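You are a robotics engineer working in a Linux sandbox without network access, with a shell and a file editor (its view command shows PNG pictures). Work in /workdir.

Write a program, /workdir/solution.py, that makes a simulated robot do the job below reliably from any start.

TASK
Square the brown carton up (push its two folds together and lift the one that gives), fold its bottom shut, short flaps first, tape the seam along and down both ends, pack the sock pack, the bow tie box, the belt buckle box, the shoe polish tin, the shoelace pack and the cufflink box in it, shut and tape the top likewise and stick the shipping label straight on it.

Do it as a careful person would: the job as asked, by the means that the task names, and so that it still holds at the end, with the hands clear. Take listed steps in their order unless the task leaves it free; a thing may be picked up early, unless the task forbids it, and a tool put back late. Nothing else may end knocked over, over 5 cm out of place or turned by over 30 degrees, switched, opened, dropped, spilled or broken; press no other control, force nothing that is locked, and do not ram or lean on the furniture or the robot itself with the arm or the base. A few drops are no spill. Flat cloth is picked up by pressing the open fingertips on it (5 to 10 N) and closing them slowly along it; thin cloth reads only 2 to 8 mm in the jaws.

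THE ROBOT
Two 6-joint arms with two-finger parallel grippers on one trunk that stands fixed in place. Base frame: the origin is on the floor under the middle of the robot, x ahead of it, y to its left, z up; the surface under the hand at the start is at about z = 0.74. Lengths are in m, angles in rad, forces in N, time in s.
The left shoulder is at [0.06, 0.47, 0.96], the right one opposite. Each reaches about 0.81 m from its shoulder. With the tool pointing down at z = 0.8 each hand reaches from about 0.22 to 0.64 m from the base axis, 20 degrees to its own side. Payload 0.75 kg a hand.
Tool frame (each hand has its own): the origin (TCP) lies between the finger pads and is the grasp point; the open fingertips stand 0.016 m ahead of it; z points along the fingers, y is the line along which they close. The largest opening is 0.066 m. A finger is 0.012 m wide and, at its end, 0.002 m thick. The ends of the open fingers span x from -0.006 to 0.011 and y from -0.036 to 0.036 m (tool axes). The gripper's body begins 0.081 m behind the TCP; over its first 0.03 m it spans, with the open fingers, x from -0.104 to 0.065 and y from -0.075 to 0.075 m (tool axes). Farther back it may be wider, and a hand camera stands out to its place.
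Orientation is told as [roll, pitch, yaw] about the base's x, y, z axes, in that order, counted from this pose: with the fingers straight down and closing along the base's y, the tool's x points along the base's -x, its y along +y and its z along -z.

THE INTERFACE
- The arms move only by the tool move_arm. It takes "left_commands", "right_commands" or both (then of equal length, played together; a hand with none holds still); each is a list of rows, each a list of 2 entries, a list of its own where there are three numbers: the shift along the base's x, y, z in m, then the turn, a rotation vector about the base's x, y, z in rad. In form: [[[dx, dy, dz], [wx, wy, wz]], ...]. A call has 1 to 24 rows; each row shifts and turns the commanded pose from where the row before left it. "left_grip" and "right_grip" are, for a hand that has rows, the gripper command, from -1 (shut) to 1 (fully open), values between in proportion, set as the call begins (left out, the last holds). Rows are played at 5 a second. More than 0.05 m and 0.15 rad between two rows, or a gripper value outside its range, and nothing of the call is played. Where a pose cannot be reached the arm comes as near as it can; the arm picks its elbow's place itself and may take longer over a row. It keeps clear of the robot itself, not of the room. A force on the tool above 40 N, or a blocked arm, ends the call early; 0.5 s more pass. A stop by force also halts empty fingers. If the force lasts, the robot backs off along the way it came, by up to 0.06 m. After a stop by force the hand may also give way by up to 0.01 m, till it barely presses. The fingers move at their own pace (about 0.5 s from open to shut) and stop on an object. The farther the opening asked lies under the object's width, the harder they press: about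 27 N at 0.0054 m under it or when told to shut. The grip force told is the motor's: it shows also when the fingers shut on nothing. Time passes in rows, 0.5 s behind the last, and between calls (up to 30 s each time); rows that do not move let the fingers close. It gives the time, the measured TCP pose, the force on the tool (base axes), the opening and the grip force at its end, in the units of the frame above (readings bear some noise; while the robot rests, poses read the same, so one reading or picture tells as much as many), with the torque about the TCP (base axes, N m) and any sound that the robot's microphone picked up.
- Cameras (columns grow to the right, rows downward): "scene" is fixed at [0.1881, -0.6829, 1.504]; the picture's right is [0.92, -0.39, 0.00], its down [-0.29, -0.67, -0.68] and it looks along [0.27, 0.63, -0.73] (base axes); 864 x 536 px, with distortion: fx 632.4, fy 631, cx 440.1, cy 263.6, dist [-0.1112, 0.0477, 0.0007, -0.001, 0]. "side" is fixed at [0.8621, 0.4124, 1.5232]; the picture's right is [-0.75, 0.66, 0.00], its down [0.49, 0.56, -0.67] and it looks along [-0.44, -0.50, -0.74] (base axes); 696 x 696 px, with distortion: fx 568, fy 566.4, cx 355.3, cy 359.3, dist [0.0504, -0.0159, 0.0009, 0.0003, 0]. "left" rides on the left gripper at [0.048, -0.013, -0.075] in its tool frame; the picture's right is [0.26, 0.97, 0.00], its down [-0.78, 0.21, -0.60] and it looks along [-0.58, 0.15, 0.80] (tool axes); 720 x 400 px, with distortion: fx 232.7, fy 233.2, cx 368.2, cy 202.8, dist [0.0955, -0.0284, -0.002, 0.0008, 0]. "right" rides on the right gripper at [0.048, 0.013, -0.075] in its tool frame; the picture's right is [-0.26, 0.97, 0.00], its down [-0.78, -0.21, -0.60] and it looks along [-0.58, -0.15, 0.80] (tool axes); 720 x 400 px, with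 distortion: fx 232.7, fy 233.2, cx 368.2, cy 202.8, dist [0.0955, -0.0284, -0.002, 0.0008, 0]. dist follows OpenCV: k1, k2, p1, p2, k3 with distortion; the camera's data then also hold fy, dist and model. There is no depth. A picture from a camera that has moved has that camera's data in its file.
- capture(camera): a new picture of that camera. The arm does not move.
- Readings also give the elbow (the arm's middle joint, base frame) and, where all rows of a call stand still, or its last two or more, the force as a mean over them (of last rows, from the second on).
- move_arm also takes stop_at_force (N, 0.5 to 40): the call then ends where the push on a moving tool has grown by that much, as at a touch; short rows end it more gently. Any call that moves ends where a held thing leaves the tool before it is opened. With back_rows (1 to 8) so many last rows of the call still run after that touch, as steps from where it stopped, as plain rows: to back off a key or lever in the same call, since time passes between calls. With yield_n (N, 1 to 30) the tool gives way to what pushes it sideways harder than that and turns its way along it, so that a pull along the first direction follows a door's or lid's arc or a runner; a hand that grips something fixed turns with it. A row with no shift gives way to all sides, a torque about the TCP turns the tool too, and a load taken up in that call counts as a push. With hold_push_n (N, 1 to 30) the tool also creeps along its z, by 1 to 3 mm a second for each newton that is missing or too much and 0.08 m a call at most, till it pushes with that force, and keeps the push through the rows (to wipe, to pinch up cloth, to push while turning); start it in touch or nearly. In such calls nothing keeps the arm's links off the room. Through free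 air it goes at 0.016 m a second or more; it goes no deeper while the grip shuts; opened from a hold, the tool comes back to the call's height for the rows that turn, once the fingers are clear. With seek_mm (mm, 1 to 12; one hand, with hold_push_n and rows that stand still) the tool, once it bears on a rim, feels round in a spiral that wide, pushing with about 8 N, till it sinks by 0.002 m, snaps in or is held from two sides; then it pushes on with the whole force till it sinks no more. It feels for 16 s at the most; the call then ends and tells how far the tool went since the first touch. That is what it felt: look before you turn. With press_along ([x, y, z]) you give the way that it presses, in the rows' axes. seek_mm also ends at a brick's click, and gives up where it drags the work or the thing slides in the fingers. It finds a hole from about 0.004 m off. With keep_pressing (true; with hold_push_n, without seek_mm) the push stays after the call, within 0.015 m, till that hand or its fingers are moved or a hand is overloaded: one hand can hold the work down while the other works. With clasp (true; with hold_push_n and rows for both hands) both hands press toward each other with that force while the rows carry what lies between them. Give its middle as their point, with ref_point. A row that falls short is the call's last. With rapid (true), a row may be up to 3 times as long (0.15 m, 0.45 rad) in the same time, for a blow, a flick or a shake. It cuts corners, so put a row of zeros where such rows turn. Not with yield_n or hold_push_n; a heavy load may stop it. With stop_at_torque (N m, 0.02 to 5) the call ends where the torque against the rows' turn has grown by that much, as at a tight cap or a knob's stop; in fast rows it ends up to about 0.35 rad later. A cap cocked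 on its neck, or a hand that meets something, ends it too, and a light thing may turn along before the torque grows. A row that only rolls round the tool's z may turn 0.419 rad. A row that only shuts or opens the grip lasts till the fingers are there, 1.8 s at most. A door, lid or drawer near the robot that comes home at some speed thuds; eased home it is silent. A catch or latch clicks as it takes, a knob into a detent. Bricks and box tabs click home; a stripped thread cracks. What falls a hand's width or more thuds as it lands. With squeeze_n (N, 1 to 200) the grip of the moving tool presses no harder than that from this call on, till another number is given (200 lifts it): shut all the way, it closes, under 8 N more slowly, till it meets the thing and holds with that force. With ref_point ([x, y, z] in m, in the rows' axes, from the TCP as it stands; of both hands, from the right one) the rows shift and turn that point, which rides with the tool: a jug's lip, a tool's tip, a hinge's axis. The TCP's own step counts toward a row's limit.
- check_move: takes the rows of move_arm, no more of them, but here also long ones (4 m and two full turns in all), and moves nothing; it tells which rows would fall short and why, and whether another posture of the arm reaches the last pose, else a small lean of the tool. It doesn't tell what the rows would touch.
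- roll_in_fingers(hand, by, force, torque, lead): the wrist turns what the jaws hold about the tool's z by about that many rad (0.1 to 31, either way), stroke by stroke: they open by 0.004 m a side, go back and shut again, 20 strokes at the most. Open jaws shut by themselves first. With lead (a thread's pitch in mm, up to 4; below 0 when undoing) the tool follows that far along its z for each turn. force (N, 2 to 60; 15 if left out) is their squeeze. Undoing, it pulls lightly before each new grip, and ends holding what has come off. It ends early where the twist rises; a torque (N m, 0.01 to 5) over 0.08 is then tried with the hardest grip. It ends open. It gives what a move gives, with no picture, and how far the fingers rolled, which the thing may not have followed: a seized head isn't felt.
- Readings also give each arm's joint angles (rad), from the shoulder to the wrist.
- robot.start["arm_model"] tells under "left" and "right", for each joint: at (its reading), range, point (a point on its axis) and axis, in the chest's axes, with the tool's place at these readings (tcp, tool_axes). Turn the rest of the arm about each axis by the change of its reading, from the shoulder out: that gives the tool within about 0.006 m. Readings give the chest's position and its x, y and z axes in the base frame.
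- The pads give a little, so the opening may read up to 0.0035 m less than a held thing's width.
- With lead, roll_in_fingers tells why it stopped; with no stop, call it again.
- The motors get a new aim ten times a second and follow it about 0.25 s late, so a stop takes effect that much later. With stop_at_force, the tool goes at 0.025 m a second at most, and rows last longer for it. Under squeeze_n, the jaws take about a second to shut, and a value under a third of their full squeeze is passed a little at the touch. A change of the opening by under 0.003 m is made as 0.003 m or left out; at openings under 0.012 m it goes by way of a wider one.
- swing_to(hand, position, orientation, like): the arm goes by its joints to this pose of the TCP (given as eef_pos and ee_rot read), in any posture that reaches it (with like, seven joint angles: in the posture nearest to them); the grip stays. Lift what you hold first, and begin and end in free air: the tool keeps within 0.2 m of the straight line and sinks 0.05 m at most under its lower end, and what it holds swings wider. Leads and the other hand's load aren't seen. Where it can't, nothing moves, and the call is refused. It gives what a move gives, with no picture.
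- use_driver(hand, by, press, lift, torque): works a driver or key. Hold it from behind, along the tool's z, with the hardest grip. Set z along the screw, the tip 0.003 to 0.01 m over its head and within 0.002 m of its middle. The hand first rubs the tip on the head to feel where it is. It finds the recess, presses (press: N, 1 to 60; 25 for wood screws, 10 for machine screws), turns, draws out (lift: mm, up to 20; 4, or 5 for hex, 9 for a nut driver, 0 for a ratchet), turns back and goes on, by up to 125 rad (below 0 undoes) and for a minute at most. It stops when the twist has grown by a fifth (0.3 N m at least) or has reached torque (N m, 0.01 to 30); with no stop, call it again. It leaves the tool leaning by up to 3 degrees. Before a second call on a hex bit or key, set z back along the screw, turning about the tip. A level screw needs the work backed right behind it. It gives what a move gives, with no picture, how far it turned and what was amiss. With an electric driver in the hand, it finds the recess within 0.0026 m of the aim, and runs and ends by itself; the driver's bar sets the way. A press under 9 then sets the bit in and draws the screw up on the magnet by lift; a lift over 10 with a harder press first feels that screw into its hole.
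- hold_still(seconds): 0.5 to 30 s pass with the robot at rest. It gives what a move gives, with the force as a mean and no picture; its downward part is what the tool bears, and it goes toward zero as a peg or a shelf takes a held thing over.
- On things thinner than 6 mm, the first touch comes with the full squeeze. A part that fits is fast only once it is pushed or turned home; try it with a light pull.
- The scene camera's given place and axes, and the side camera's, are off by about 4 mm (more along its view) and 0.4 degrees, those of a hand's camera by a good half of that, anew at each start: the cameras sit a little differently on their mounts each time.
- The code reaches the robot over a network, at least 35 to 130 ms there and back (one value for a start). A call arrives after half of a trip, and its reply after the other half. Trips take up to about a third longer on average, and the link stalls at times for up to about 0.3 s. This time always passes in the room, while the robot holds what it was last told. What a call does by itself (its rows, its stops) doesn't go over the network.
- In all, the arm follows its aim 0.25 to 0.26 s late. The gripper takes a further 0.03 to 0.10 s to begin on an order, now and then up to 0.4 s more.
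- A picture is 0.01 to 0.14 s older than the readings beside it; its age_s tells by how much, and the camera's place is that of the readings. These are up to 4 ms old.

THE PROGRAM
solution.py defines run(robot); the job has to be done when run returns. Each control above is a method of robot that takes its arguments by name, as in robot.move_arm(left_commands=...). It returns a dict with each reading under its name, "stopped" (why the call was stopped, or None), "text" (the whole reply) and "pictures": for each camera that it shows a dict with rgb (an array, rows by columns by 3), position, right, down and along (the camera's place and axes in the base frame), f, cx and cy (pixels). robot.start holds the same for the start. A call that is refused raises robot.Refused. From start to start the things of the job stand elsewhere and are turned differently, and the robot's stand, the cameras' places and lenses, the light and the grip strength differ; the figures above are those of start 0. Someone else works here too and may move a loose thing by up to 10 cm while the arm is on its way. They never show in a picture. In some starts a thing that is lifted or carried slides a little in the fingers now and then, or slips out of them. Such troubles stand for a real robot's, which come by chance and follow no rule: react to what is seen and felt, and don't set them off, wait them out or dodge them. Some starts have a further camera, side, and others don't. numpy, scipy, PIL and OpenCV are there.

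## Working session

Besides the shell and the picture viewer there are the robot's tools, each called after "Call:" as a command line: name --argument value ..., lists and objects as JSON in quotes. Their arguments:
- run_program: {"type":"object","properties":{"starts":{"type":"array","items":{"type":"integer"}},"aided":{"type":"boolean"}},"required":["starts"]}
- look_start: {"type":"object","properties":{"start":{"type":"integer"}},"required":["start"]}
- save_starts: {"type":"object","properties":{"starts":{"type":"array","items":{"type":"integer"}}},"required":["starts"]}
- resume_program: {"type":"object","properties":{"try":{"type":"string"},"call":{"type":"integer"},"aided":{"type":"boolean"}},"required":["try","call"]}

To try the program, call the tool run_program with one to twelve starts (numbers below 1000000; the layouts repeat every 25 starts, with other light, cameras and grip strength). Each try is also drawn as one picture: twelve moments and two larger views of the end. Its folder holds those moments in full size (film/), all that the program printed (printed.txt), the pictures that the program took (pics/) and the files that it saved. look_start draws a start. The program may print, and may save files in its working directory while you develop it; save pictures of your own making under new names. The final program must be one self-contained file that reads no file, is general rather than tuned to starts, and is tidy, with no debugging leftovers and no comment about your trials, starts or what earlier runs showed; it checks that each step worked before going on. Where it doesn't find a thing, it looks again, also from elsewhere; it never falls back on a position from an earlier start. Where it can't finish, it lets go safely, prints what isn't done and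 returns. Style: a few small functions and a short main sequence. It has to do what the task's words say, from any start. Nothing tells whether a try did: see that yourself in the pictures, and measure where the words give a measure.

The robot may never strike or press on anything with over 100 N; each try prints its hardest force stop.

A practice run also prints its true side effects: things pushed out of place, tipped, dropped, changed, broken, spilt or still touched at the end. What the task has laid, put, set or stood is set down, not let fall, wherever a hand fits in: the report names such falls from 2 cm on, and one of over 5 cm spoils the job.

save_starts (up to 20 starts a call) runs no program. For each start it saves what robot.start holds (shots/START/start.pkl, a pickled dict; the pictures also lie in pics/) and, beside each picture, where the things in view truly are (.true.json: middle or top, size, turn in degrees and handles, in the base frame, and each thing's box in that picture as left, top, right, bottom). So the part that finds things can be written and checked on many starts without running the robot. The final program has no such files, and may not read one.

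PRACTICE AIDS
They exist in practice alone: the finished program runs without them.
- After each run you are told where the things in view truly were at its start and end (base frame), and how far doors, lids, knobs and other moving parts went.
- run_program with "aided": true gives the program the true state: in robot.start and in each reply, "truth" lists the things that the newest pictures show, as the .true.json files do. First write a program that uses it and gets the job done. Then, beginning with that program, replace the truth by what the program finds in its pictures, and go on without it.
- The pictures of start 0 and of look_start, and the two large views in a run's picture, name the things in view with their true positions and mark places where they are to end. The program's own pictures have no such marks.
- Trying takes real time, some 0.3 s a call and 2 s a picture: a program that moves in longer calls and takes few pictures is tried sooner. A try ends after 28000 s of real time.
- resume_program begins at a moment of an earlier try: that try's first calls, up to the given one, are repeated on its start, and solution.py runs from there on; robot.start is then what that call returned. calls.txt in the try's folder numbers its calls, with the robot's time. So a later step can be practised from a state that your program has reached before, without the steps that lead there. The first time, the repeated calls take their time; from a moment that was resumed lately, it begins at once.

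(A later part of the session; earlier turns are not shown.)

View /workdir/v/m.png

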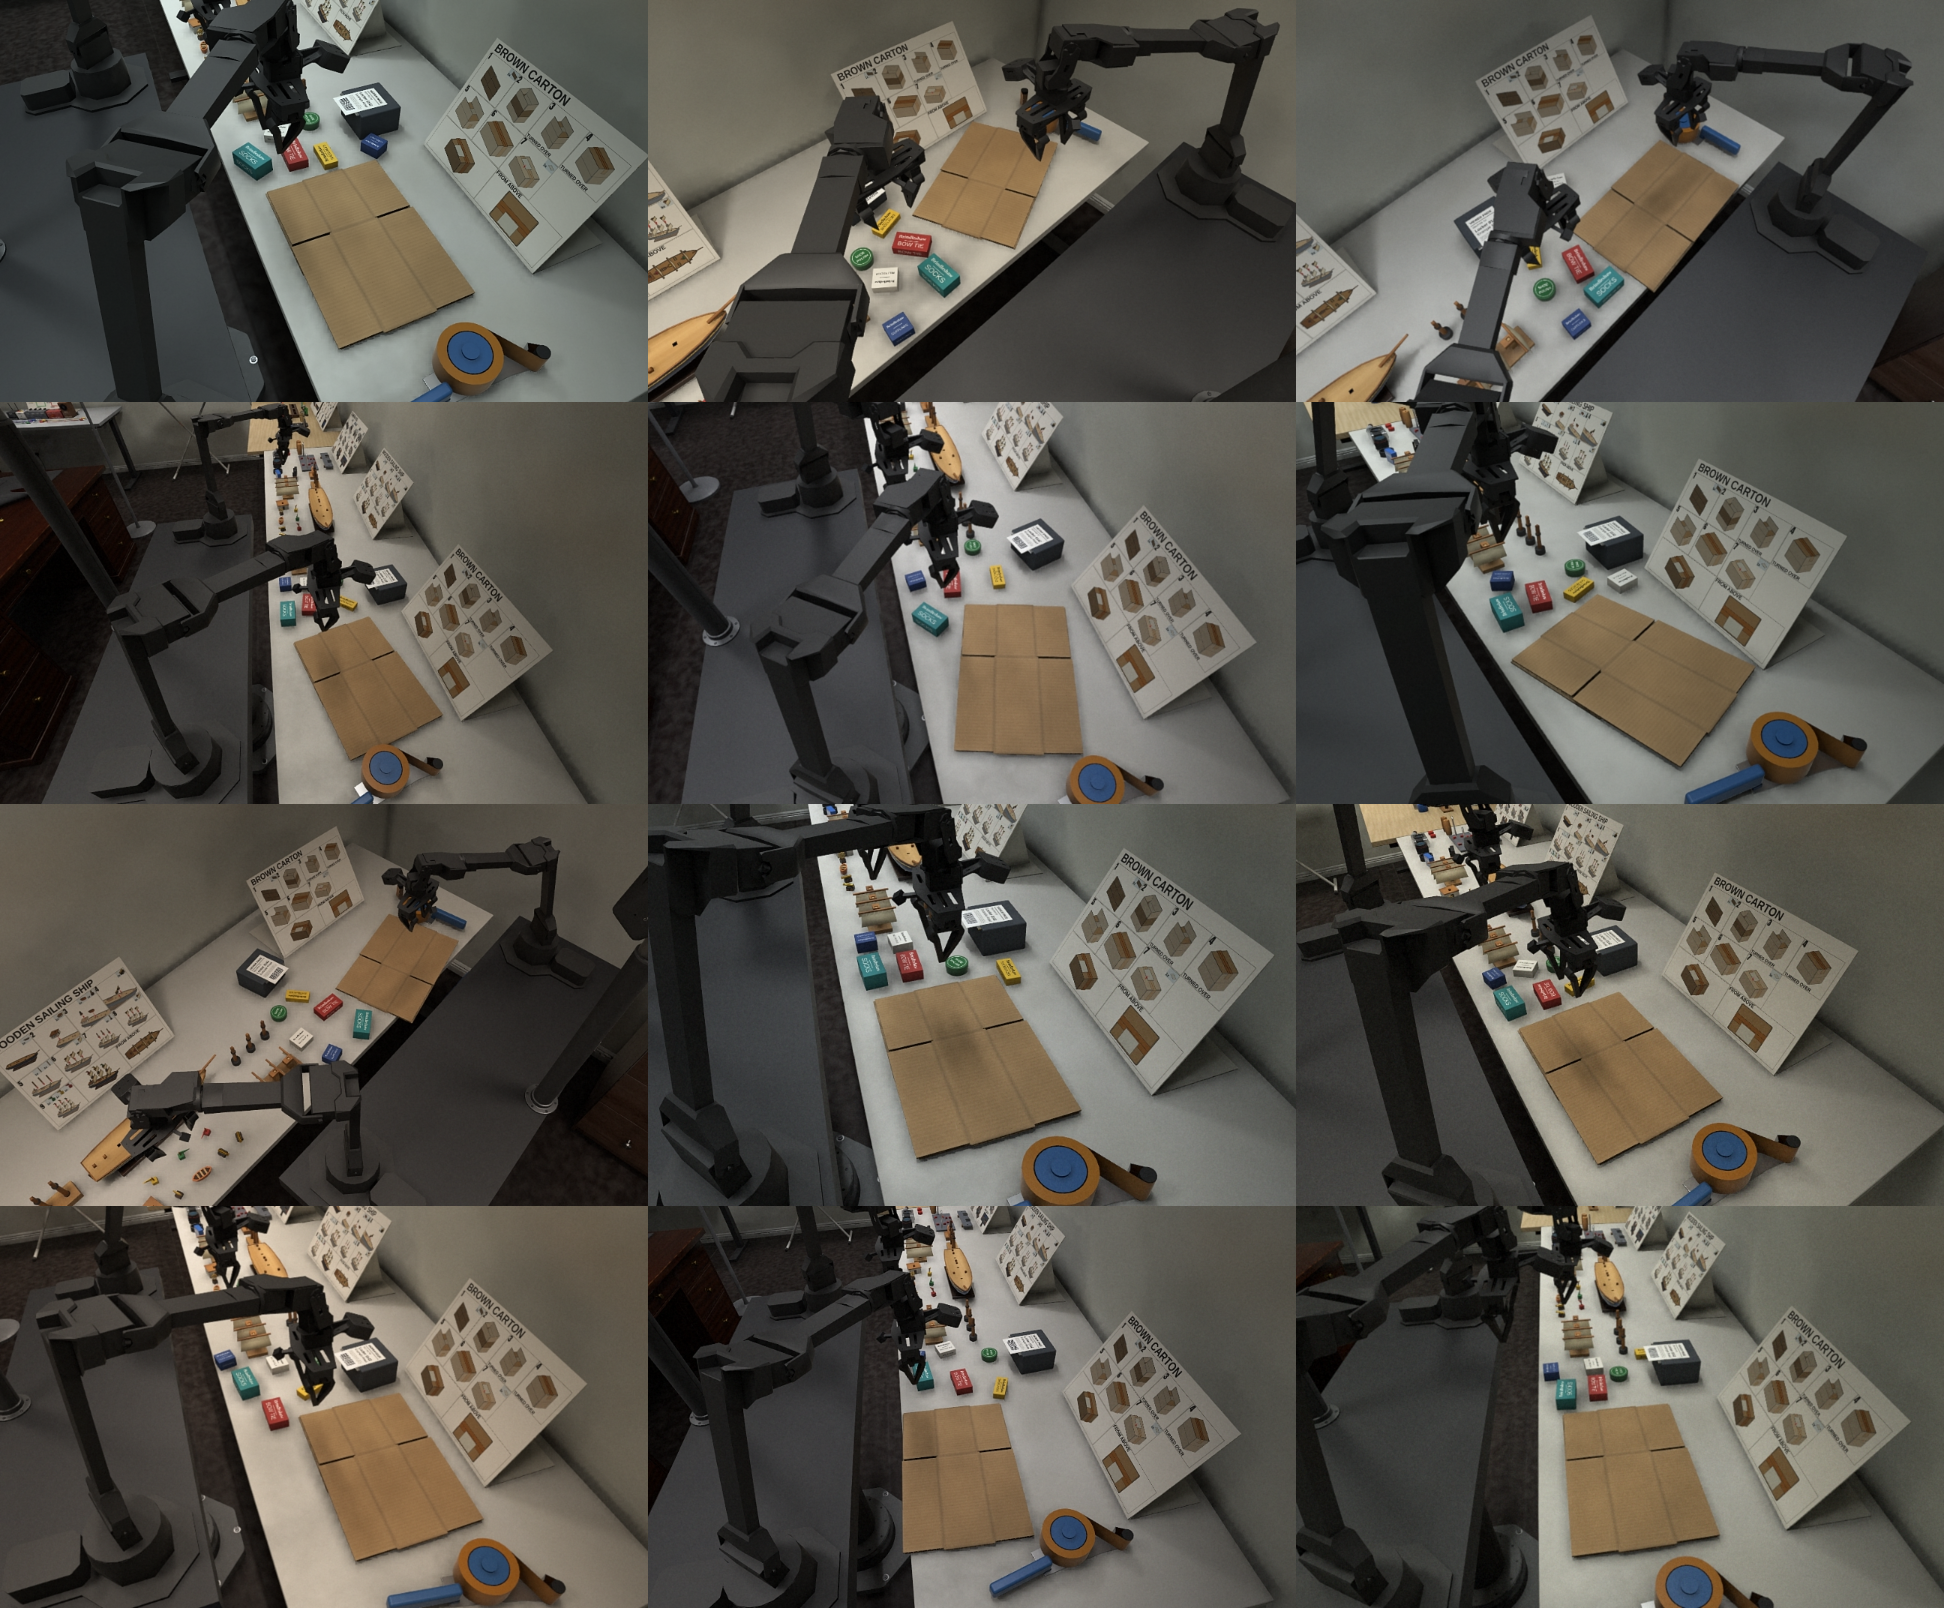

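View /workdir/v/card.png

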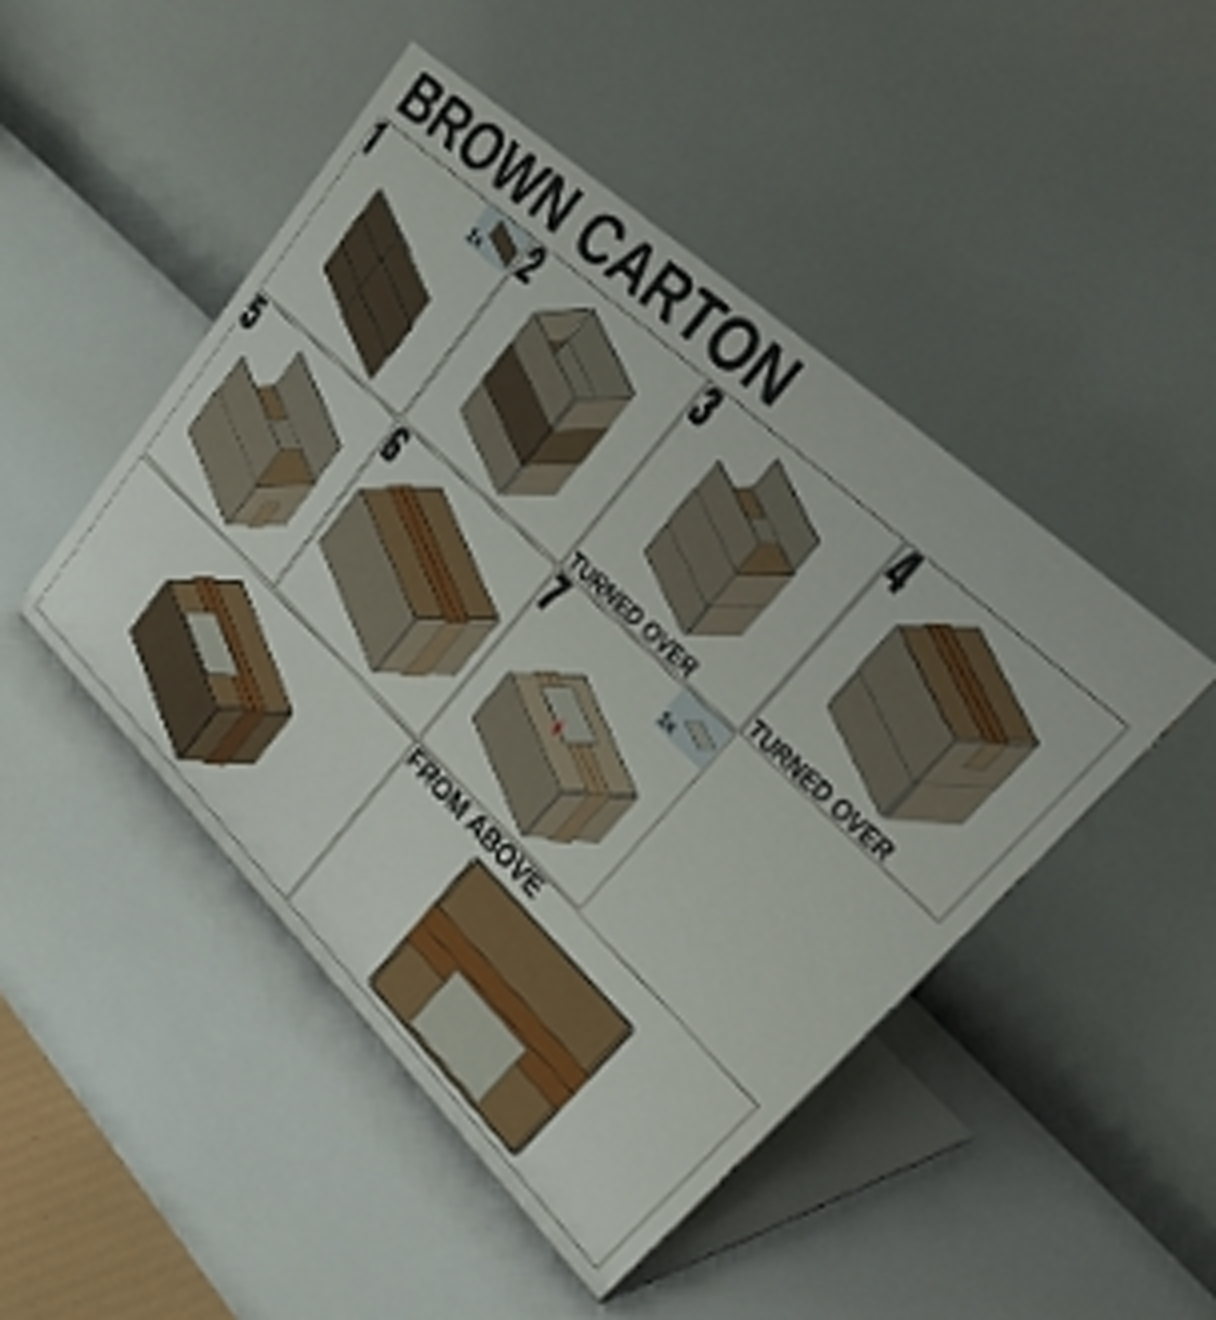

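```bash
cd /workdir; cat > solution.py <<'EOF'
import numpy as np, time, json
from scipy.spatial.transform import Rotation as Rot
R0=np.diag([-1.,1,-1])
def pose(r,h):
    return np.array(r[h+'_eef_pos']), Rot.from_euler('xyz',r[h+'_ee_rot']).as_matrix()@R0
def run(robot):
    r=robot.start
    print([k for k in r])
    cmd={h:pose(r,h) for h in ('left','right')}
    def go(h,p,e,**kw):
        R=Rot.from_euler('xyz',e).as_matrix()@R0
        d=np.array(p)-cmd[h][0]; w=Rot.from_matrix(R@cmd[h][1].T).as_rotvec()
        n=int(max(np.linalg.norm(d)/0.04,np.linalg.norm(w)/0.12))+1
        rows=[[list(d/n),list(w/n)]]*n
        r=robot.move_arm(**{h+'_commands':rows},**kw)
        cmd[h]=(np.array(p,float),R)
        print(h,p,e,'->',r[h+'_eef_pos'],r[h+'_ee_rot'],r[h+'_force'],r['clock'],r['stopped'],list(r.get('pictures',{})))
        return r
    r=go('right',[0.40,-0.45,0.92],[0,0,0]); print(r['text']); print(r.keys())
    for t in r.get('truth',[]): print(t)
    r=robot.capture(camera='right'); print(r['text'])
    for t in r.get('truth',[]): print(t)
    r=go('right',[0.45,-0.50,0.84],[0,0,0]); robot.capture(camera='right')
    r=go('right',[0.52,-0.48,0.84],[0,0,0]); robot.capture(camera='right')
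    r=go('right',[0.52,-0.38,0.84],[0,0,-1.2]); robot.capture(camera='right')
    r=go('right',[0.52,-0.38,0.92],[0,0,0]); 
    r=go('right',[0.50,-0.2,0.98],[0,-0.6,0]); robot.capture(camera='right')
    r=go('left',[0.52,0.175,0.88],[0,0,0]); robot.capture(camera='left')
    r=go('left',[0.54,0.175,0.83],[0,-0.8,0]); robot.capture(camera='left')
    print(robot.check_move(left_commands=[[[0.3,0,0],[0,0,0]]]))
    r=robot.capture(camera='scene')
    for t in r.get('truth',[]): print(t)
    r=robot.capture(camera='side')
    for t in r.get('truth',[]): print(t)
EOF
```

```text
(no output)
```

Call:
run_program --starts '[0]' --aided true

```text
start 0: the program ran to its end; ended at 18 s after 18 calls; force stops 0; side effects: none; picture: runs/003_start0/film.png
truly, at the start (base frame, m): brown carton middle [0.48, -0.085, 0.742], turned -90.0 degrees; sock pack middle [0.342, 0.129, 0.759], turned -67.0 degrees; brown carton inside top [0.433, -0.085, 0.828], turned -90.0 degrees; bow tie box middle [0.44, 0.12, 0.753], turned -92.0 degrees; belt buckle box middle [0.43, 0.212, 0.752], turned -29.0 degrees; shoe polish tin middle [0.523, 0.225, 0.751], turned -90.0 degrees; shoelace pack middle [0.51, 0.088, 0.75], turned 89.0 degrees; cufflink box middle [0.63, 0.07, 0.755], turned 119.0 degrees; shipping label middle [0.64, 0.175, 0.815], turned -90.0 degrees; brown carton front bottom flap middle [0.384, -0.085, 0.742], turned to 0.0 degrees (shut 90.0, open 0.0); brown carton left bottom flap middle [0.388, -0.05, 0.749], turned to 0.0 degrees (shut 90.0, open 0.0); small sail middle [0.405, 0.332, 0.779], turned -90.0 degrees; brown carton back bottom flap middle [0.384, -0.255, 0.752], turned to 0.0 degrees (shut 90.0, open 0.0); brown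 carton left wall middle [0.48, -0.05, 0.749], turned to 2.0 degrees (shut 90.0, open 0.0); brown carton right bottom flap middle [0.388, -0.29, 0.745], turned to -0.0 degrees (shut 90.0, open 0.0); small sail middle [0.405, 0.387, 0.779], turned -90.0 degrees
truly, at the end (base frame, m): brown carton middle [0.48, -0.085, 0.742], turned -90.0 degrees; sock pack middle [0.342, 0.129, 0.759], turned -67.0 degrees; brown carton inside top [0.433, -0.085, 0.828], turned -90.0 degrees; bow tie box middle [0.44, 0.12, 0.753], turned -92.0 degrees; belt buckle box middle [0.43, 0.212, 0.752], turned -29.0 degrees; shoe polish tin middle [0.523, 0.225, 0.751], turned -90.0 degrees; shoelace pack middle [0.51, 0.088, 0.75], turned 89.0 degrees; cufflink box middle [0.63, 0.07, 0.755], turned 119.0 degrees; shipping label middle [0.64, 0.175, 0.815], turned -90.0 degrees; label feeder middle [0.666, 0.175, 0.777], turned -90.0 degrees; topmast middle [0.54, 0.305, 0.783], turned -70.0 degrees; topmast middle [0.54, 0.365, 0.783], turned -80.0 degrees; small sail middle [0.405, 0.332, 0.779], turned -90.0 degrees; brown carton back wall middle [0.48, -0.255, 0.752], turned to 178.0 degrees (shut 90.0, open 0.0); brown carton back top flap middle [0.576, -0.255, 0.752], turned to 0.0 degrees (shut 90.0, open 0.0); brown carton right wall middle [0.48, -0.29, 0.745], turned to 2.0 degrees (shut 90.0, open 0.0)
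truly, parts that move: brown carton front bottom flap turns from 90 (shut) to 0 (open) degrees: 0 at the start, 0 to 0 on the way, 0 at the end; brown carton left bottom flap turns from 90 (shut) to 0 (open) degrees: 0 at the start, 0 to 0 on the way, 0 at the end; brown carton back bottom flap turns from 90 (shut) to 0 (open) degrees: 0 at the start, 0 to 0 on the way, 0 at the end; brown carton left wall turns from 90 (shut) to 0 (open) degrees: 2 at the start, 2 to 2 on the way, 2 at the end; brown carton right bottom flap turns from 90 (shut) to 0 (open) degrees: -0 at the start, -0 to -0 on the way, -0 at the end; brown carton right wall turns from 90 (shut) to 0 (open) degrees: 2 at the start, 2 to 2 on the way, 2 at the end; brown carton back wall turns from 90 (shut) to 0 (open) degrees: 178 at the start, 178 to 178 on the way, 178 at the end; brown carton right top flap turns from 90 (shut) to 0 (open) degrees: -0 at the start, -0 to -0 on the way, -0 at the end
.745], 'moves': 'turns', 'axis': [-1.0, 0.0, 0.0], 'pivot': [0.48, -0.205, 0.743], 'now': 2.0, 'shut_open': [90.0, 0.0]}
{'name': 'brown carton', 'centre': [0.48, -0.085, 0.742], 'size': [0.24, 0.106, 0.004], 'yaw': -90.0, 'tilt': 0, 'foot_top_z': [0.74, 0.743]}
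{'name': 'sock pack', 'centre': [0.342, 0.129, 0.759], 'size': [0.085, 0.05, 0.038], 'yaw': -67.0, 'tilt': 0, 'foot_top_z': [0.74, 0.778]}
{'name': 'brown carton inside', 'top': [0.433, -0.085, 0.828], 'size': [0.228, 0.158], 'yaw': -90.0}
{'name': 'bow tie box', 'centre': [0.44, 0.12, 0.753], 'size': [0.085, 0.048, 0.026], 'yaw': -92.0, 'tilt': 0, 'foot_top_z': [0.74, 0.766]}
{'name': 'belt buckle box', 'centre': [0.43, 0.212, 0.752], 'size': [0.056, 0.05, 0.024], 'yaw': -29.0, 'tilt': 0, 'foot_top_z': [0.74, 0.764]}
{'name': 'shoe polish tin', 'centre': [0.523, 0.225, 0.751], 'size': [0.053, 0.053, 0.022], 'yaw': -90.0, 'tilt': 0, 'foot_top_z': [0.74, 0.762]}
{'name': 'shoelace pack', 'centre': [0.51, 0.088, 0.75], 'size': [0.075, 0.034, 0.02], 'yaw': 89.0, 'tilt': 0, 'foot_top_z': [0.74, 0.76]}
{'name': 'cufflink box', 'centre': [0.63, 0.07, 0.755], 'size': [0.05, 0.044, 0.03], 'yaw': 119.0, 'tilt': 0, 'foot_top_z': [0.74, 0.77]}
{'name': 'shipping label', 'centre': [0.64, 0.175, 0.815], 'size': [0.076, 0.114, 0.0], 'yaw': -90.0, 'tilt': 0, 'foot_top_z': [0.814, 0.816]}
{'name': 'label feeder', 'centre': [0.666, 0.175, 0.777], 'size': [0.12, 0.118, 0.075], 'yaw': -90.0, 'tilt': 0, 'foot_top_z': [0.74, 0.815]}
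{'name': 'topmast', 'centre': [0.54, 0.305, 0.783], 'size': [0.028, 0.028, 0.087], 'yaw': -70.0, 'tilt': 0, 'foot_top_z': [0.74, 0.827]}
{'name': 'topmast', 'centre': [0.54, 0.365, 0.783], 'size': [0.028, 0.028, 0.087], 'yaw': -80.0, 'tilt': 0, 'foot_top_z': [0.74, 0.827]}
{'name': 'small sail', 'centre': [0.405, 0.332, 0.779], 'size': [0.041, 0.096, 0.043], 'yaw': -90.0, 'tilt': 0, 'foot_top_z': [0.758, 0.801]}
{'name': 'brown carton back wall', 'centre': [0.48, -0.255, 0.752], 'moves': 'turns', 'axis': [-1.0, 0.0, 0.0], 'pivot': [0.48, -0.375, 0.75], 'now': 178.0, 'shut_open': [90.0, 0.0]}
{'name': 'brown carton back top flap', 'centre': [0.576, -0.255, 0.752], 'handles': [[0.611, -0.255, 0.752]], 'moves': 'turns', 'axis': [0.0, 1.0, 0.0], 'pivot': [0.533, -0.255, 0.752], 'now': 0.0, 'shut_open': [90.0, 0.0]}
{'name': 'brown carton right wall', 'centre': [0.48, -0.29, 0.745], 'moves': 'turns', 'axis': [-1.0, 0.0, 0.0], 'pivot': [0.48, -0.205, 0.743], 'now': 2.0, 'shut_open': [90.0, 0.0]}
```

```bash
cd /workdir; ls; ls -R tries 2>/dev/null | head -40
```

```text
pics
runs
shots
solution.py
start0
v
```

```bash
cd /workdir; ls runs/003_start0 runs/003_start0/*/; cat runs/003_start0/calls.txt | cut -c1-150; grep -v "^{'name" runs/003_start0/printed.txt | cut -c1-700; grep "^{'name" runs/003_start0/printed.txt | grep -i -E "tape|gun|roll|blade" | sort -u
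```

```text
runs/003_start0:
calls.txt
film
film.png
pics
printed.txt
solution.py

runs/003_start0/film/:
00_0s.png
01_0s.png
02_5s.png
03_5s.png
04_11s.png
05_11s.png
06_17s.png
07_17s.png
08_18s.png
09_18s.png
10_18s.png
11_18s.png

runs/003_start0/pics/:
000_left.json
000_left.png
000_right.json
000_right.png
000_scene.json
000_scene.png
000_side.json
000_side.png
002_right.json
002_right.png
004_right.json
004_right.png
007_right.json
007_right.png
009_right.json
009_right.png
013_right.json
013_right.png
015_left.json
015_left.png
018_left.json
018_left.png
020_scene.json
020_scene.png
021_side.json
021_side.png
1 2.6 s move_arm
2 2.8 s capture
3 4.0 s move_arm
4 4.2 s capture
5 5.2 s move_arm
6 5.3 s capture
7 8.2 s move_arm
8 8.3 s capture
9 11.2 s move_arm
10 13.0 s move_arm
11 13.2 s capture
12 15.2 s move_arm
13 15.3 s capture
14 17.4 s move_arm
15 17.5 s capture
16 17.7 s check_move
17 17.8 s capture
18 17.9 s capture
['stopped', 'text', 'clock', 'left_eef_pos', 'left_ee_rot', 'left_force', 'left_moment', 'left_width', 'left_grip_force', 'left_joint angles', 'left_elbow', 'right_eef_pos', 'right_ee_rot', 'right_force', 'right_moment', 'right_width', 'right_grip_force', 'right_joint angles', 'right_elbow', 'chest position', 'chest axes', 'truth', 'pictures', 'arm_model']
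right [0.4, -0.45, 0.92] [0, 0, 0] -> [0.3986, -0.4502, 0.9271] [0.012, -0.009, -0.005] [1.9, -0.1, 3.5] 2.6 None []
clock: 2.6
left_eef_pos: [0.311, 0.1698, 1.0426]
left_ee_rot: [0.017, 0.014, -0.002]
left_force: [-1.0, 0.8, -0.9]
left_moment: [-0.07, -0.06, -0.01]
left_width: 0.066
left_grip_force: 0.1
left_joint angles: [0.874, 0.124, 0.0, 1.473, 0.0, 1.567, 0.871]
left_elbow: [0.122, 0.3961, 1.2501]
right_eef_pos: [0.3986, -0.4502, 0.9271]
right_ee_rot: [0.012, -0.009, -0.005]
right_force: [1.9, -0.1, 3.5]
right_moment: [-0.07, 0.06, -0.06]
right_width: 0.066
right_grip_force: 0.0
right_joint angles: [0.052, 0.028, 0.0, 1.997, 0.012, 1.108, 0.051]
right_elbow: [0.128, -0.4671, 1.258]
right joints allow a turn about the tool's z of: [2.967, -2.967]
chest position: [0.0001, -0.0, 0.96]
chest axes: [[1.0, 0.0, 0.0], [0.0, 1.0, 0.0], [0.0, 0.0, 1.0]]
dict_keys(['stopped', 'text', 'clock', 'left_eef_pos', 'left_ee_rot', 'left_force', 'left_moment', 'left_width', 'left_grip_force', 'left_joint angles', 'left_elbow', 'right_eef_pos', 'right_ee_rot', 'right_force', 'right_moment', 'right_width', 'right_grip_force', 'right_joint angles', 'right_elbow', "right joints allow a turn about the tool's z of", 'chest position', 'chest axes', 'truth', 'pictures'])
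taken
right [0.45, -0.5, 0.84] [0, 0, 0] -> [0.4414, -0.4967, 0.8417] [0.016, 0.011, -0.003] [-8.7, 1.5, 1.2] 4.0 None []
right [0.52, -0.48, 0.84] [0, 0, 0] -> [0.5122, -0.4813, 0.839] [0.016, 0.011, 0.0] [-10.2, -1.6, 0.8] 5.2 None []
right [0.52, -0.38, 0.84] [0, 0, -1.2] -> [0.514, -0.3837, 0.8415] [-0.007, -0.009, -1.199] [-12.0, -2.4, 1.3] 8.2 None []
right [0.52, -0.38, 0.92] [0, 0, 0] -> [0.5146, -0.3795, 0.9087] [0.007, 0.035, -0.009] [-0.2, -0.3, -4.3] 11.2 None []
right [0.5, -0.2, 0.98] [0, -0.6, 0] -> [0.4988, -0.2002, 0.9706] [0.0, -0.578, 0.007] [9.5, 8.0, 0.9] 13.0 None []
left [0.52, 0.175, 0.88] [0, 0, 0] -> [0.5161, 0.1754, 0.8763] [0.002, 0.01, 0.007] [-11.7, 7.3, -1.1] 15.2 None []
left [0.54, 0.175, 0.83] [0, -0.8, 0] -> [0.5398, 0.1793, 0.8282] [-0.008, -0.791, 0.009] [4.2, -2.8, 0.3] 17.4 None []
{'stopped': None, 'text': 'left hand would fall short: row 1 (row 1: joint 2 at its end (1 is at the shoulder); short by 0.111 m and 0.0 rad; no clear posture reaches the last pose from here)', 'left hand would fall short': 'row 1 (row 1: joint 2 at its end (1 is at the shoulder); short by 0.111 m and 0.0 rad; no clear posture reaches the last pose from here)', 'truth': [{'name': 'brown carton', 'centre': [0.48, -0.085, 0.742], 'size': [0.24, 0.106, 0.004], 'yaw': -90.0, 'tilt': 0, 'foot_top_z': [0.74, 0.743]}, {'name': 'sock pack', 'centre': [0.342, 0.129, 0.759], 'size': [0.085, 0.05, 0.038], 'yaw': -67.0, 'tilt': 0, 'foot_top_z': [0.74, 0.778]}, {'name': 'brown carton inside', 'top': [0.4
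{'name': 'blue tape gun', 'centre': [0.489, -0.493, 0.769], 'size': [0.307, 0.125, 0.058], 'yaw': 5.0, 'tilt': 0, 'foot_top_z': [0.74, 0.798], 'handles': [[0.397, -0.518, 0.769]]}
```

```bash
cd /workdir; python3 -c "
import cv2, numpy as np
P='runs/003_start0/pics/'
ims=[cv2.imread(P+n+'.png') for n in ['002_right','004_right','007_right','009_right','015_left','018_left']]
ims=[cv2.resize(i,None,fx=1.35,fy=1.35,interpolation=cv2.INTER_CUBIC) for i in ims]
im=np.vstack([np.hstack(ims[k:k+2]) for k in (0,2,4)])
im=(255*(im/255.)**0.7).astype(np.uint8)
cv2.imwrite('v/m.png',im)
"
```

```text
(no output)
```

View /workdir/v/m.png

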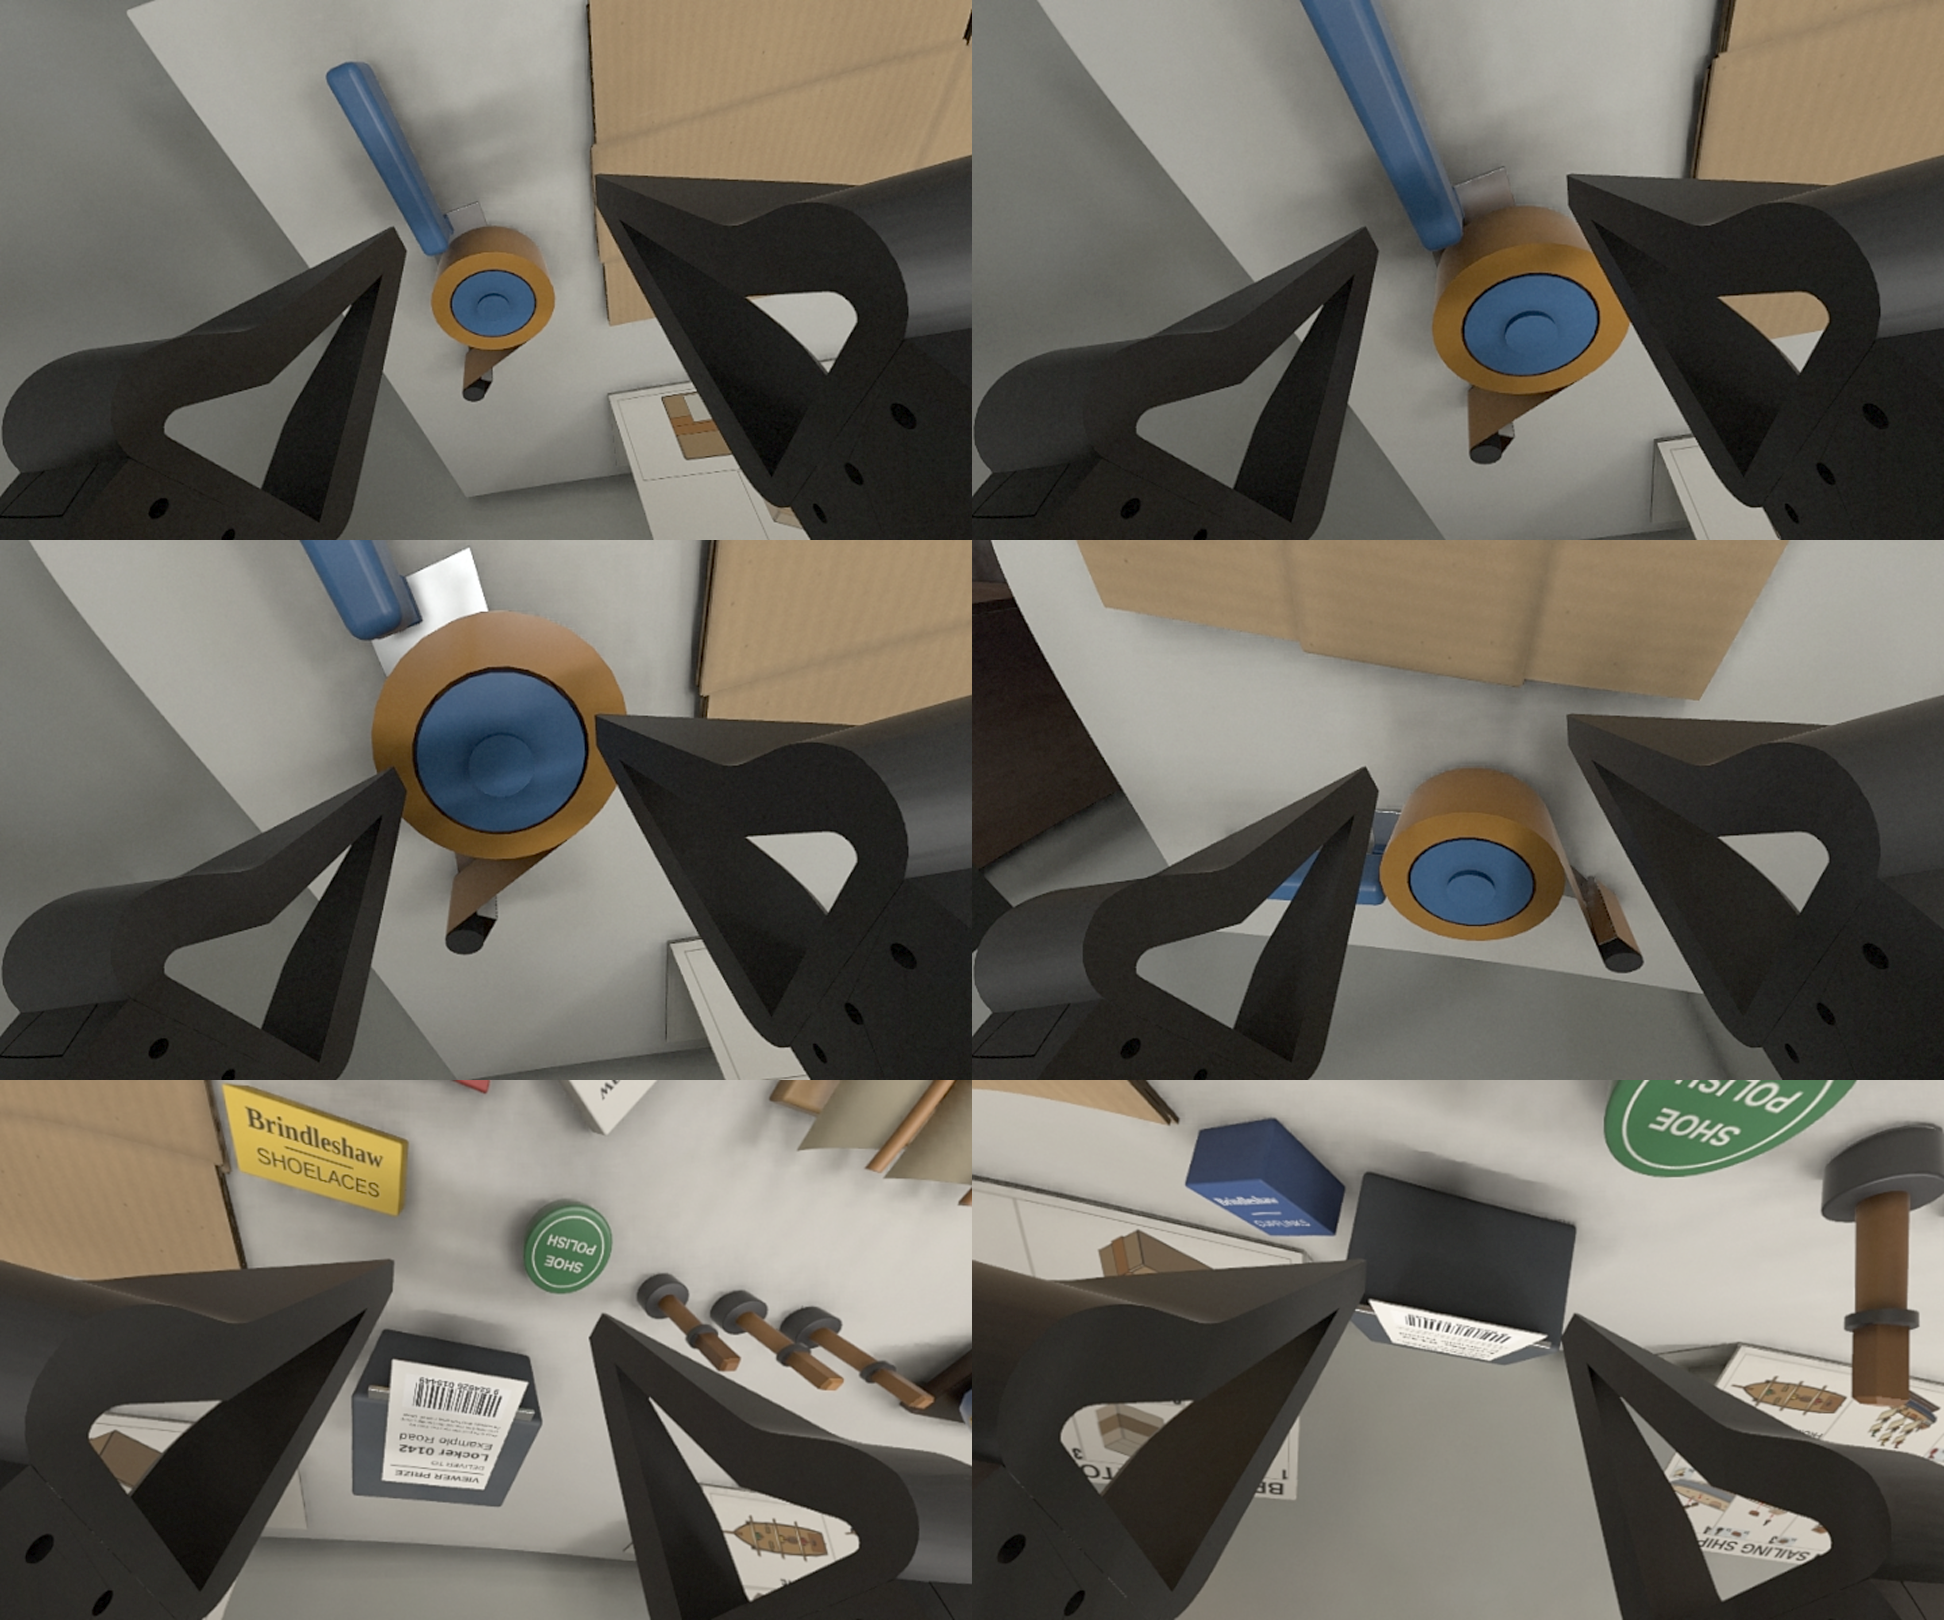

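View /workdir/runs/003_start0/film.png

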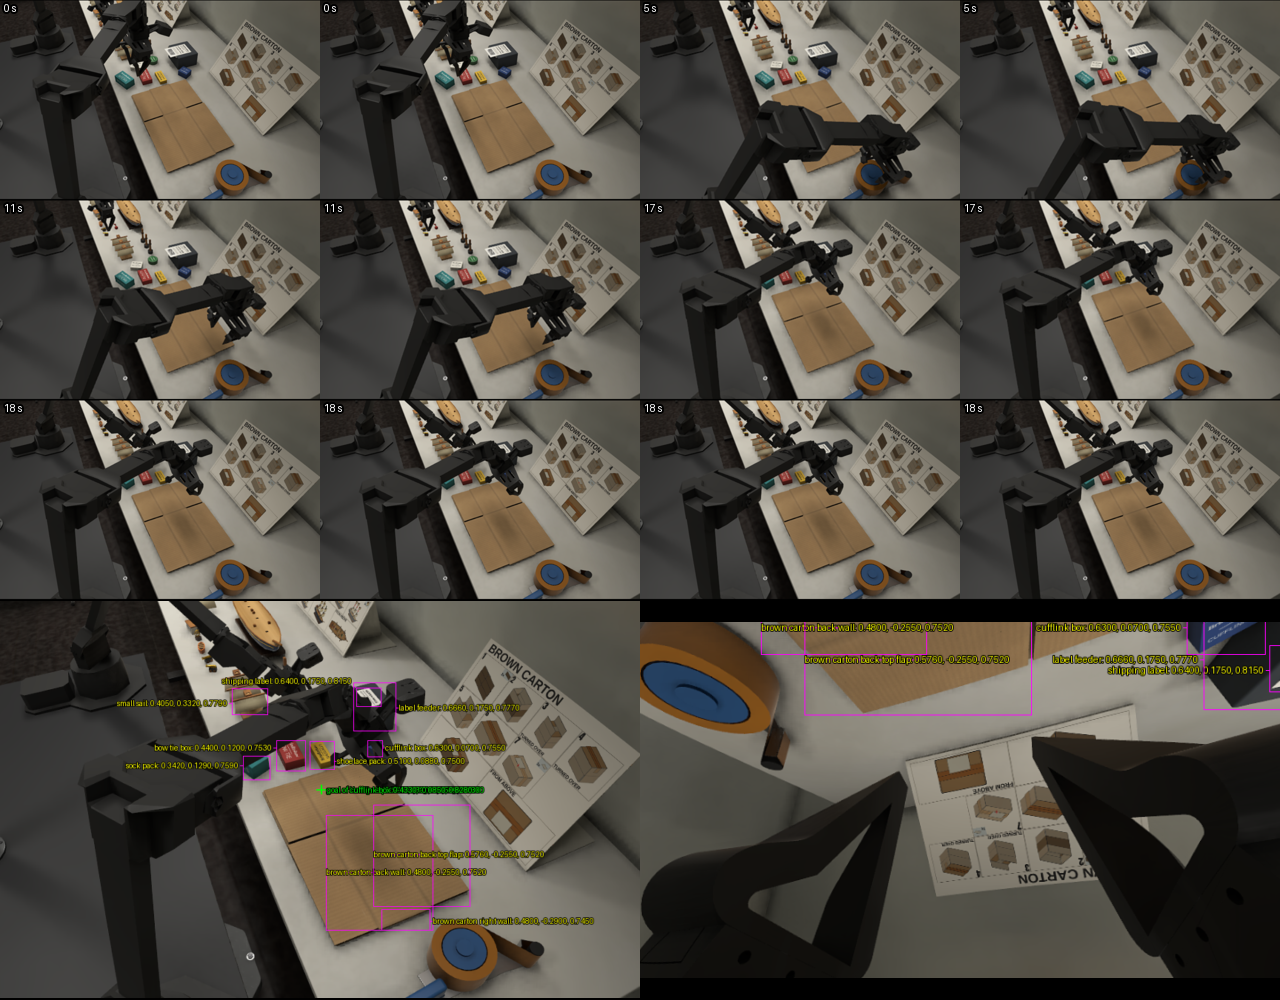

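```bash
cd /workdir; mkdir -p dev; cat > dev/kin.py <<'EOF'
import numpy as np
from scipy.spatial.transform import Rotation as Rot
DOWN=np.diag([-1.,1,-1])
SIDE={'left':-1,'right':1}
LO=np.array([-3.054,-1.815,0.035,-3.054,-1.833,-3.054]); HI=np.array([3.054,1.222,3.107,3.054,2.199,3.054])
UPPER=np.array([0.05955,0,0.3]); FORE=0.3; WRIST=0.1997
FLANGE=np.array([[0,0,1.],[0,1,0],[-1,0,0]])
def rx(a): c,s=np.cos(a),np.sin(a); return np.array([[1,0,0],[0,c,-s],[0,s,c]])
def ry(a): c,s=np.cos(a),np.sin(a); return np.array([[c,0,s],[0,1,0],[-s,0,c]])
def rz(a): c,s=np.cos(a),np.sin(a); return np.array([[c,-s,0],[s,c,0],[0,0,1]])
def rv(w): return Rot.from_rotvec(w).as_matrix()
def logr(R): return Rot.from_matrix(R).as_rotvec()
def unit(v): v=np.asarray(v,float); return v/np.linalg.norm(v)
def shoulder(h): return np.array([0.06,-0.47*SIDE[h],0.96])
def chain(h,q):
    s=SIDE[h]; p0=shoulder(h)
    A=rz(s*q[0]); B=A@ry(q[1]); e=p0+B@UPPER
    C=B@ry(q[2]-np.pi/2); w=e+C[:,0]*FORE
    D=C@rx(s*q[3]); E=D@ry(q[4]); F=E@rx(s*q[5])
    pts=[p0,p0,e,w,w,w]; ax=[s*A[:,2],A[:,1],B[:,1],s*C[:,0],D[:,1],s*E[:,0]]
    return w+F[:,0]*WRIST, F@FLANGE, np.array(pts), np.array(ax)
def fk(h,q): return chain(h,q)[:2]
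def ik(h,p,R,near):
    s=SIDE[h]; w=p-R[:,2]*WRIST-shoulder(h)
    yaw=np.arctan2(w[1],w[0]); r=np.hypot(w[0],w[1]); d=np.hypot(r,w[2]); L=np.linalg.norm(UPPER)
    if d>L+FORE-1e-4: return None
    a=np.arccos((L*L+d*d-FORE**2)/(2*L*d)); b=np.arccos((L*L+FORE**2-d*d)/(2*L*FORE))
    off=np.arctan2(UPPER[0],UPPER[2])
    q1=np.pi/2-np.arctan2(w[2],r)-a-off; q2=np.pi-b+off
    M=(rz(yaw)@ry(q1+q2-np.pi/2)).T@R@FLANGE.T
    best=None
    for g in (1,-1):
        q4=g*np.arccos(np.clip(M[0,0],-1,1)); q3=np.arctan2(g*M[1,0],-g*M[2,0]); q5=np.arctan2(g*M[0,1],g*M[0,2])
        q=np.array([s*yaw,q1,q2,s*q3,q4,s*q5])
        if best is None or np.abs(q-near).sum()<np.abs(best-near).sum(): best=q
    return best
def joints(r,h): return np.delete(np.array(r[h+'_joint angles']),2)
def pose(r,h): return np.array(r[h+'_eef_pos']), Rot.from_euler('xyz',r[h+'_ee_rot']).as_matrix()@DOWN
def tool(z,y):
    z=unit(z); y=unit(y-z*np.dot(y,z)); return np.column_stack([np.cross(y,z),y,z])
EOF
python3 -c "
import sys; sys.path.insert(0,'dev')
from kin import *
import pickle
np.set_printoptions(precision=4,suppress=True)
for i in (0,3,7,12):
  s=pickle.load(open(f'shots/{i}/start.pkl','rb'))
  for h in SIDE:
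    q=joints(s,h); p,R=fk(h,q); P,RR=pose(s,h)
    print(h,p-P,logr(R@RR.T),ik(h,P,RR,q)-q)
"
cat > dev/base.py <<'EOF'
import sys, os, pickle, json
LOG=open('log.txt','w')
def log(*a):
    print(*a,file=LOG); LOG.flush()
np.set_printoptions(precision=4,suppress=True,linewidth=200)
class Bot:
    def __init__(s,robot):
        s.robot=robot; s.r=robot.start; s.cmd={h:pose(s.r,h) for h in SIDE}; s.n=0; s.T={}; s.rec=[]
        s.note(s.r)
    def note(s,r):
        for t in r.get('truth',[]): s.T[t['name']]=t
    def save(s):
        pickle.dump(s.rec,open('rec.pkl','wb'))
    def play(s,paths,**kw):
        n=max(len(v) for v in paths.values())
        for k in range(0,n,24):
            a={}
            for h,path in paths.items():
                rows=[]
                for p,R in (path+[path[-1]]*n)[k:min(k+24,n)]:
                    rows.append([(p-s.cmd[h][0]).tolist(),logr(R@s.cmd[h][1].T).tolist()]); s.cmd[h]=(p,R)
                a[h+'_commands']=rows
            s.r=s.robot.move_arm(**a,**kw); s.n+=1; s.note(s.r)
            s.rec.append(dict(n=s.n,cmd=dict(s.cmd),r={k:v for k,v in s.r.items() if k not in('pictures','truth')}))
            for h in paths:
                p,R=pose(s.r,h)
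                log(s.n,h,'cmd',s.cmd[h][0],'at',p,'rot err',logr(R@s.cmd[h][1].T),'F',s.r[h+'_force'],'w',s.r[h+'_width'],s.r['stopped'] or '')
            extra=[l for l in s.r['text'].split('\n') if not l.startswith(('left_','right_','chest','clock','left joints allow','right joints allow'))]
            if extra: log('   ',extra)
            if s.r['stopped']:
                for h in paths: s.cmd[h]=pose(s.r,h)
                break
        return s.r
    def line(s,a,b,v=0.04,w=0.12):
        d=b[0]-a[0]; t=logr(b[1]@a[1].T)
        return int(max(np.linalg.norm(d)/v,np.linalg.norm(t)/w))+1,d,t
    def go(s,v=0.04,w=0.12,**kw):
        goals={h:kw.pop(h) for h in SIDE if h in kw}
        goals={h:(np.array(g[0],float),g[1]) for h,g in goals.items()}
        n=max(s.line(s.cmd[h],g,v,w)[0] for h,g in goals.items())
        paths={}
        for h,g in goals.items():
            _,d,t=s.line(s.cmd[h],g); a=s.cmd[h]
            paths[h]=[(a[0]+d*k/n,rv(t*k/n)@a[1]) for k in range(1,n+1)]
        return s.play(paths,**kw)
    def cap(s,c):
        r=s.robot.capture(camera=c); s.n+=1; s.note(r)
        s.rec.append(dict(n=s.n,cmd=dict(s.cmd),cap=c,r={k:v for k,v in r.items() if k not in('pictures',)}))
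        log(s.n,'capture',c)
        return r['pictures'][c]
EOF
cat > dev/mk.sh <<'EOF'
#!/bin/bash
cd /workdir; cat dev/kin.py dev/base.py "$@" > solution.py; python3 -m py_compile solution.py
EOF
chmod +x dev/mk.sh
cat > dev/e1.py <<'EOF'
CAM={'left':(np.array([0.048,-0.013,-0.075]),np.array([-0.58,0.15,0.80])),'right':(np.array([0.048,0.013,-0.075]),np.array([-0.58,-0.15,0.80]))}
def run(robot):
    try:
        print(os.getcwd(), os.listdir('/workdir'))
    except Exception as e: print(e)
    b=Bot(robot)
    b.go(right=([0.55,-0.45,0.92],DOWN))
    for p,R in [([0.60,-0.50,0.83],DOWN),([0.63,-0.50,0.825],DOWN),([0.64,-0.49,0.825],ry(0.3)@DOWN),([0.63,-0.44,0.83],rz(-1.3)@DOWN),([0.63,-0.42,0.775],rz(-1.4)@DOWN),([0.63,-0.42,0.85],rz(-1.4)@DOWN),([0.63,-0.56,0.85],rz(1.4)@DOWN),([0.63,-0.57,0.78],rz(1.5)@DOWN),([0.63,-0.57,0.86],rz(1.5)@DOWN),([0.50,-0.6,0.84],rz(1.5)@DOWN),([0.45,-0.52,0.86],rz(1.5)@DOWN)]:
        b.go(right=(p,R)); b.cap('right')
    b.save()
EOF
dev/mk.sh dev/e1.py
```

```text
left [ 0.0003 -0.0001  0.0003] [0.0004 0.0018 0.0011] [ 0.0009 -0.0017  0.0033 -0.0011 -0.003  -0.0002]
right [-0.0006  0.0001 -0.0006] [-0.001   0.0026  0.001 ] [-0.0006 -0.0006 -0.0011 -0.0014 -0.0007  0.0003]
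left [0.     0.0001 0.0002] [ 0.0008 -0.0004 -0.0022] [-0.0001  0.0003  0.0005  0.0004  0.      0.0021]
right [-0.0003 -0.0001  0.0003] [-0.0013  0.0018  0.0029] [-0.0003 -0.0004  0.0016  0.0001 -0.0034  0.0026]
left [-0.     -0.0005  0.0003] [-0.0022 -0.001  -0.0008] [-0.0005  0.0004  0.0006 -0.0005  0.0015  0.0003]
right [-0.0003 -0.0006 -0.0003] [-0.001   0.0016 -0.0004] [ 0.0008  0.0007 -0.0022 -0.0002 -0.0003  0.0004]
left [-0.0002  0.0001  0.0001] [ 0.0014  0.0005 -0.0019] [-0.0004 -0.0008  0.0015  0.0003 -0.0022  0.0016]
right [ 0.0001 -0.0003  0.0005] [ 0.0017  0.0004 -0.0004] [ 0.0014  0.0011 -0.0001 -0.0015 -0.0002  0.0012]
```

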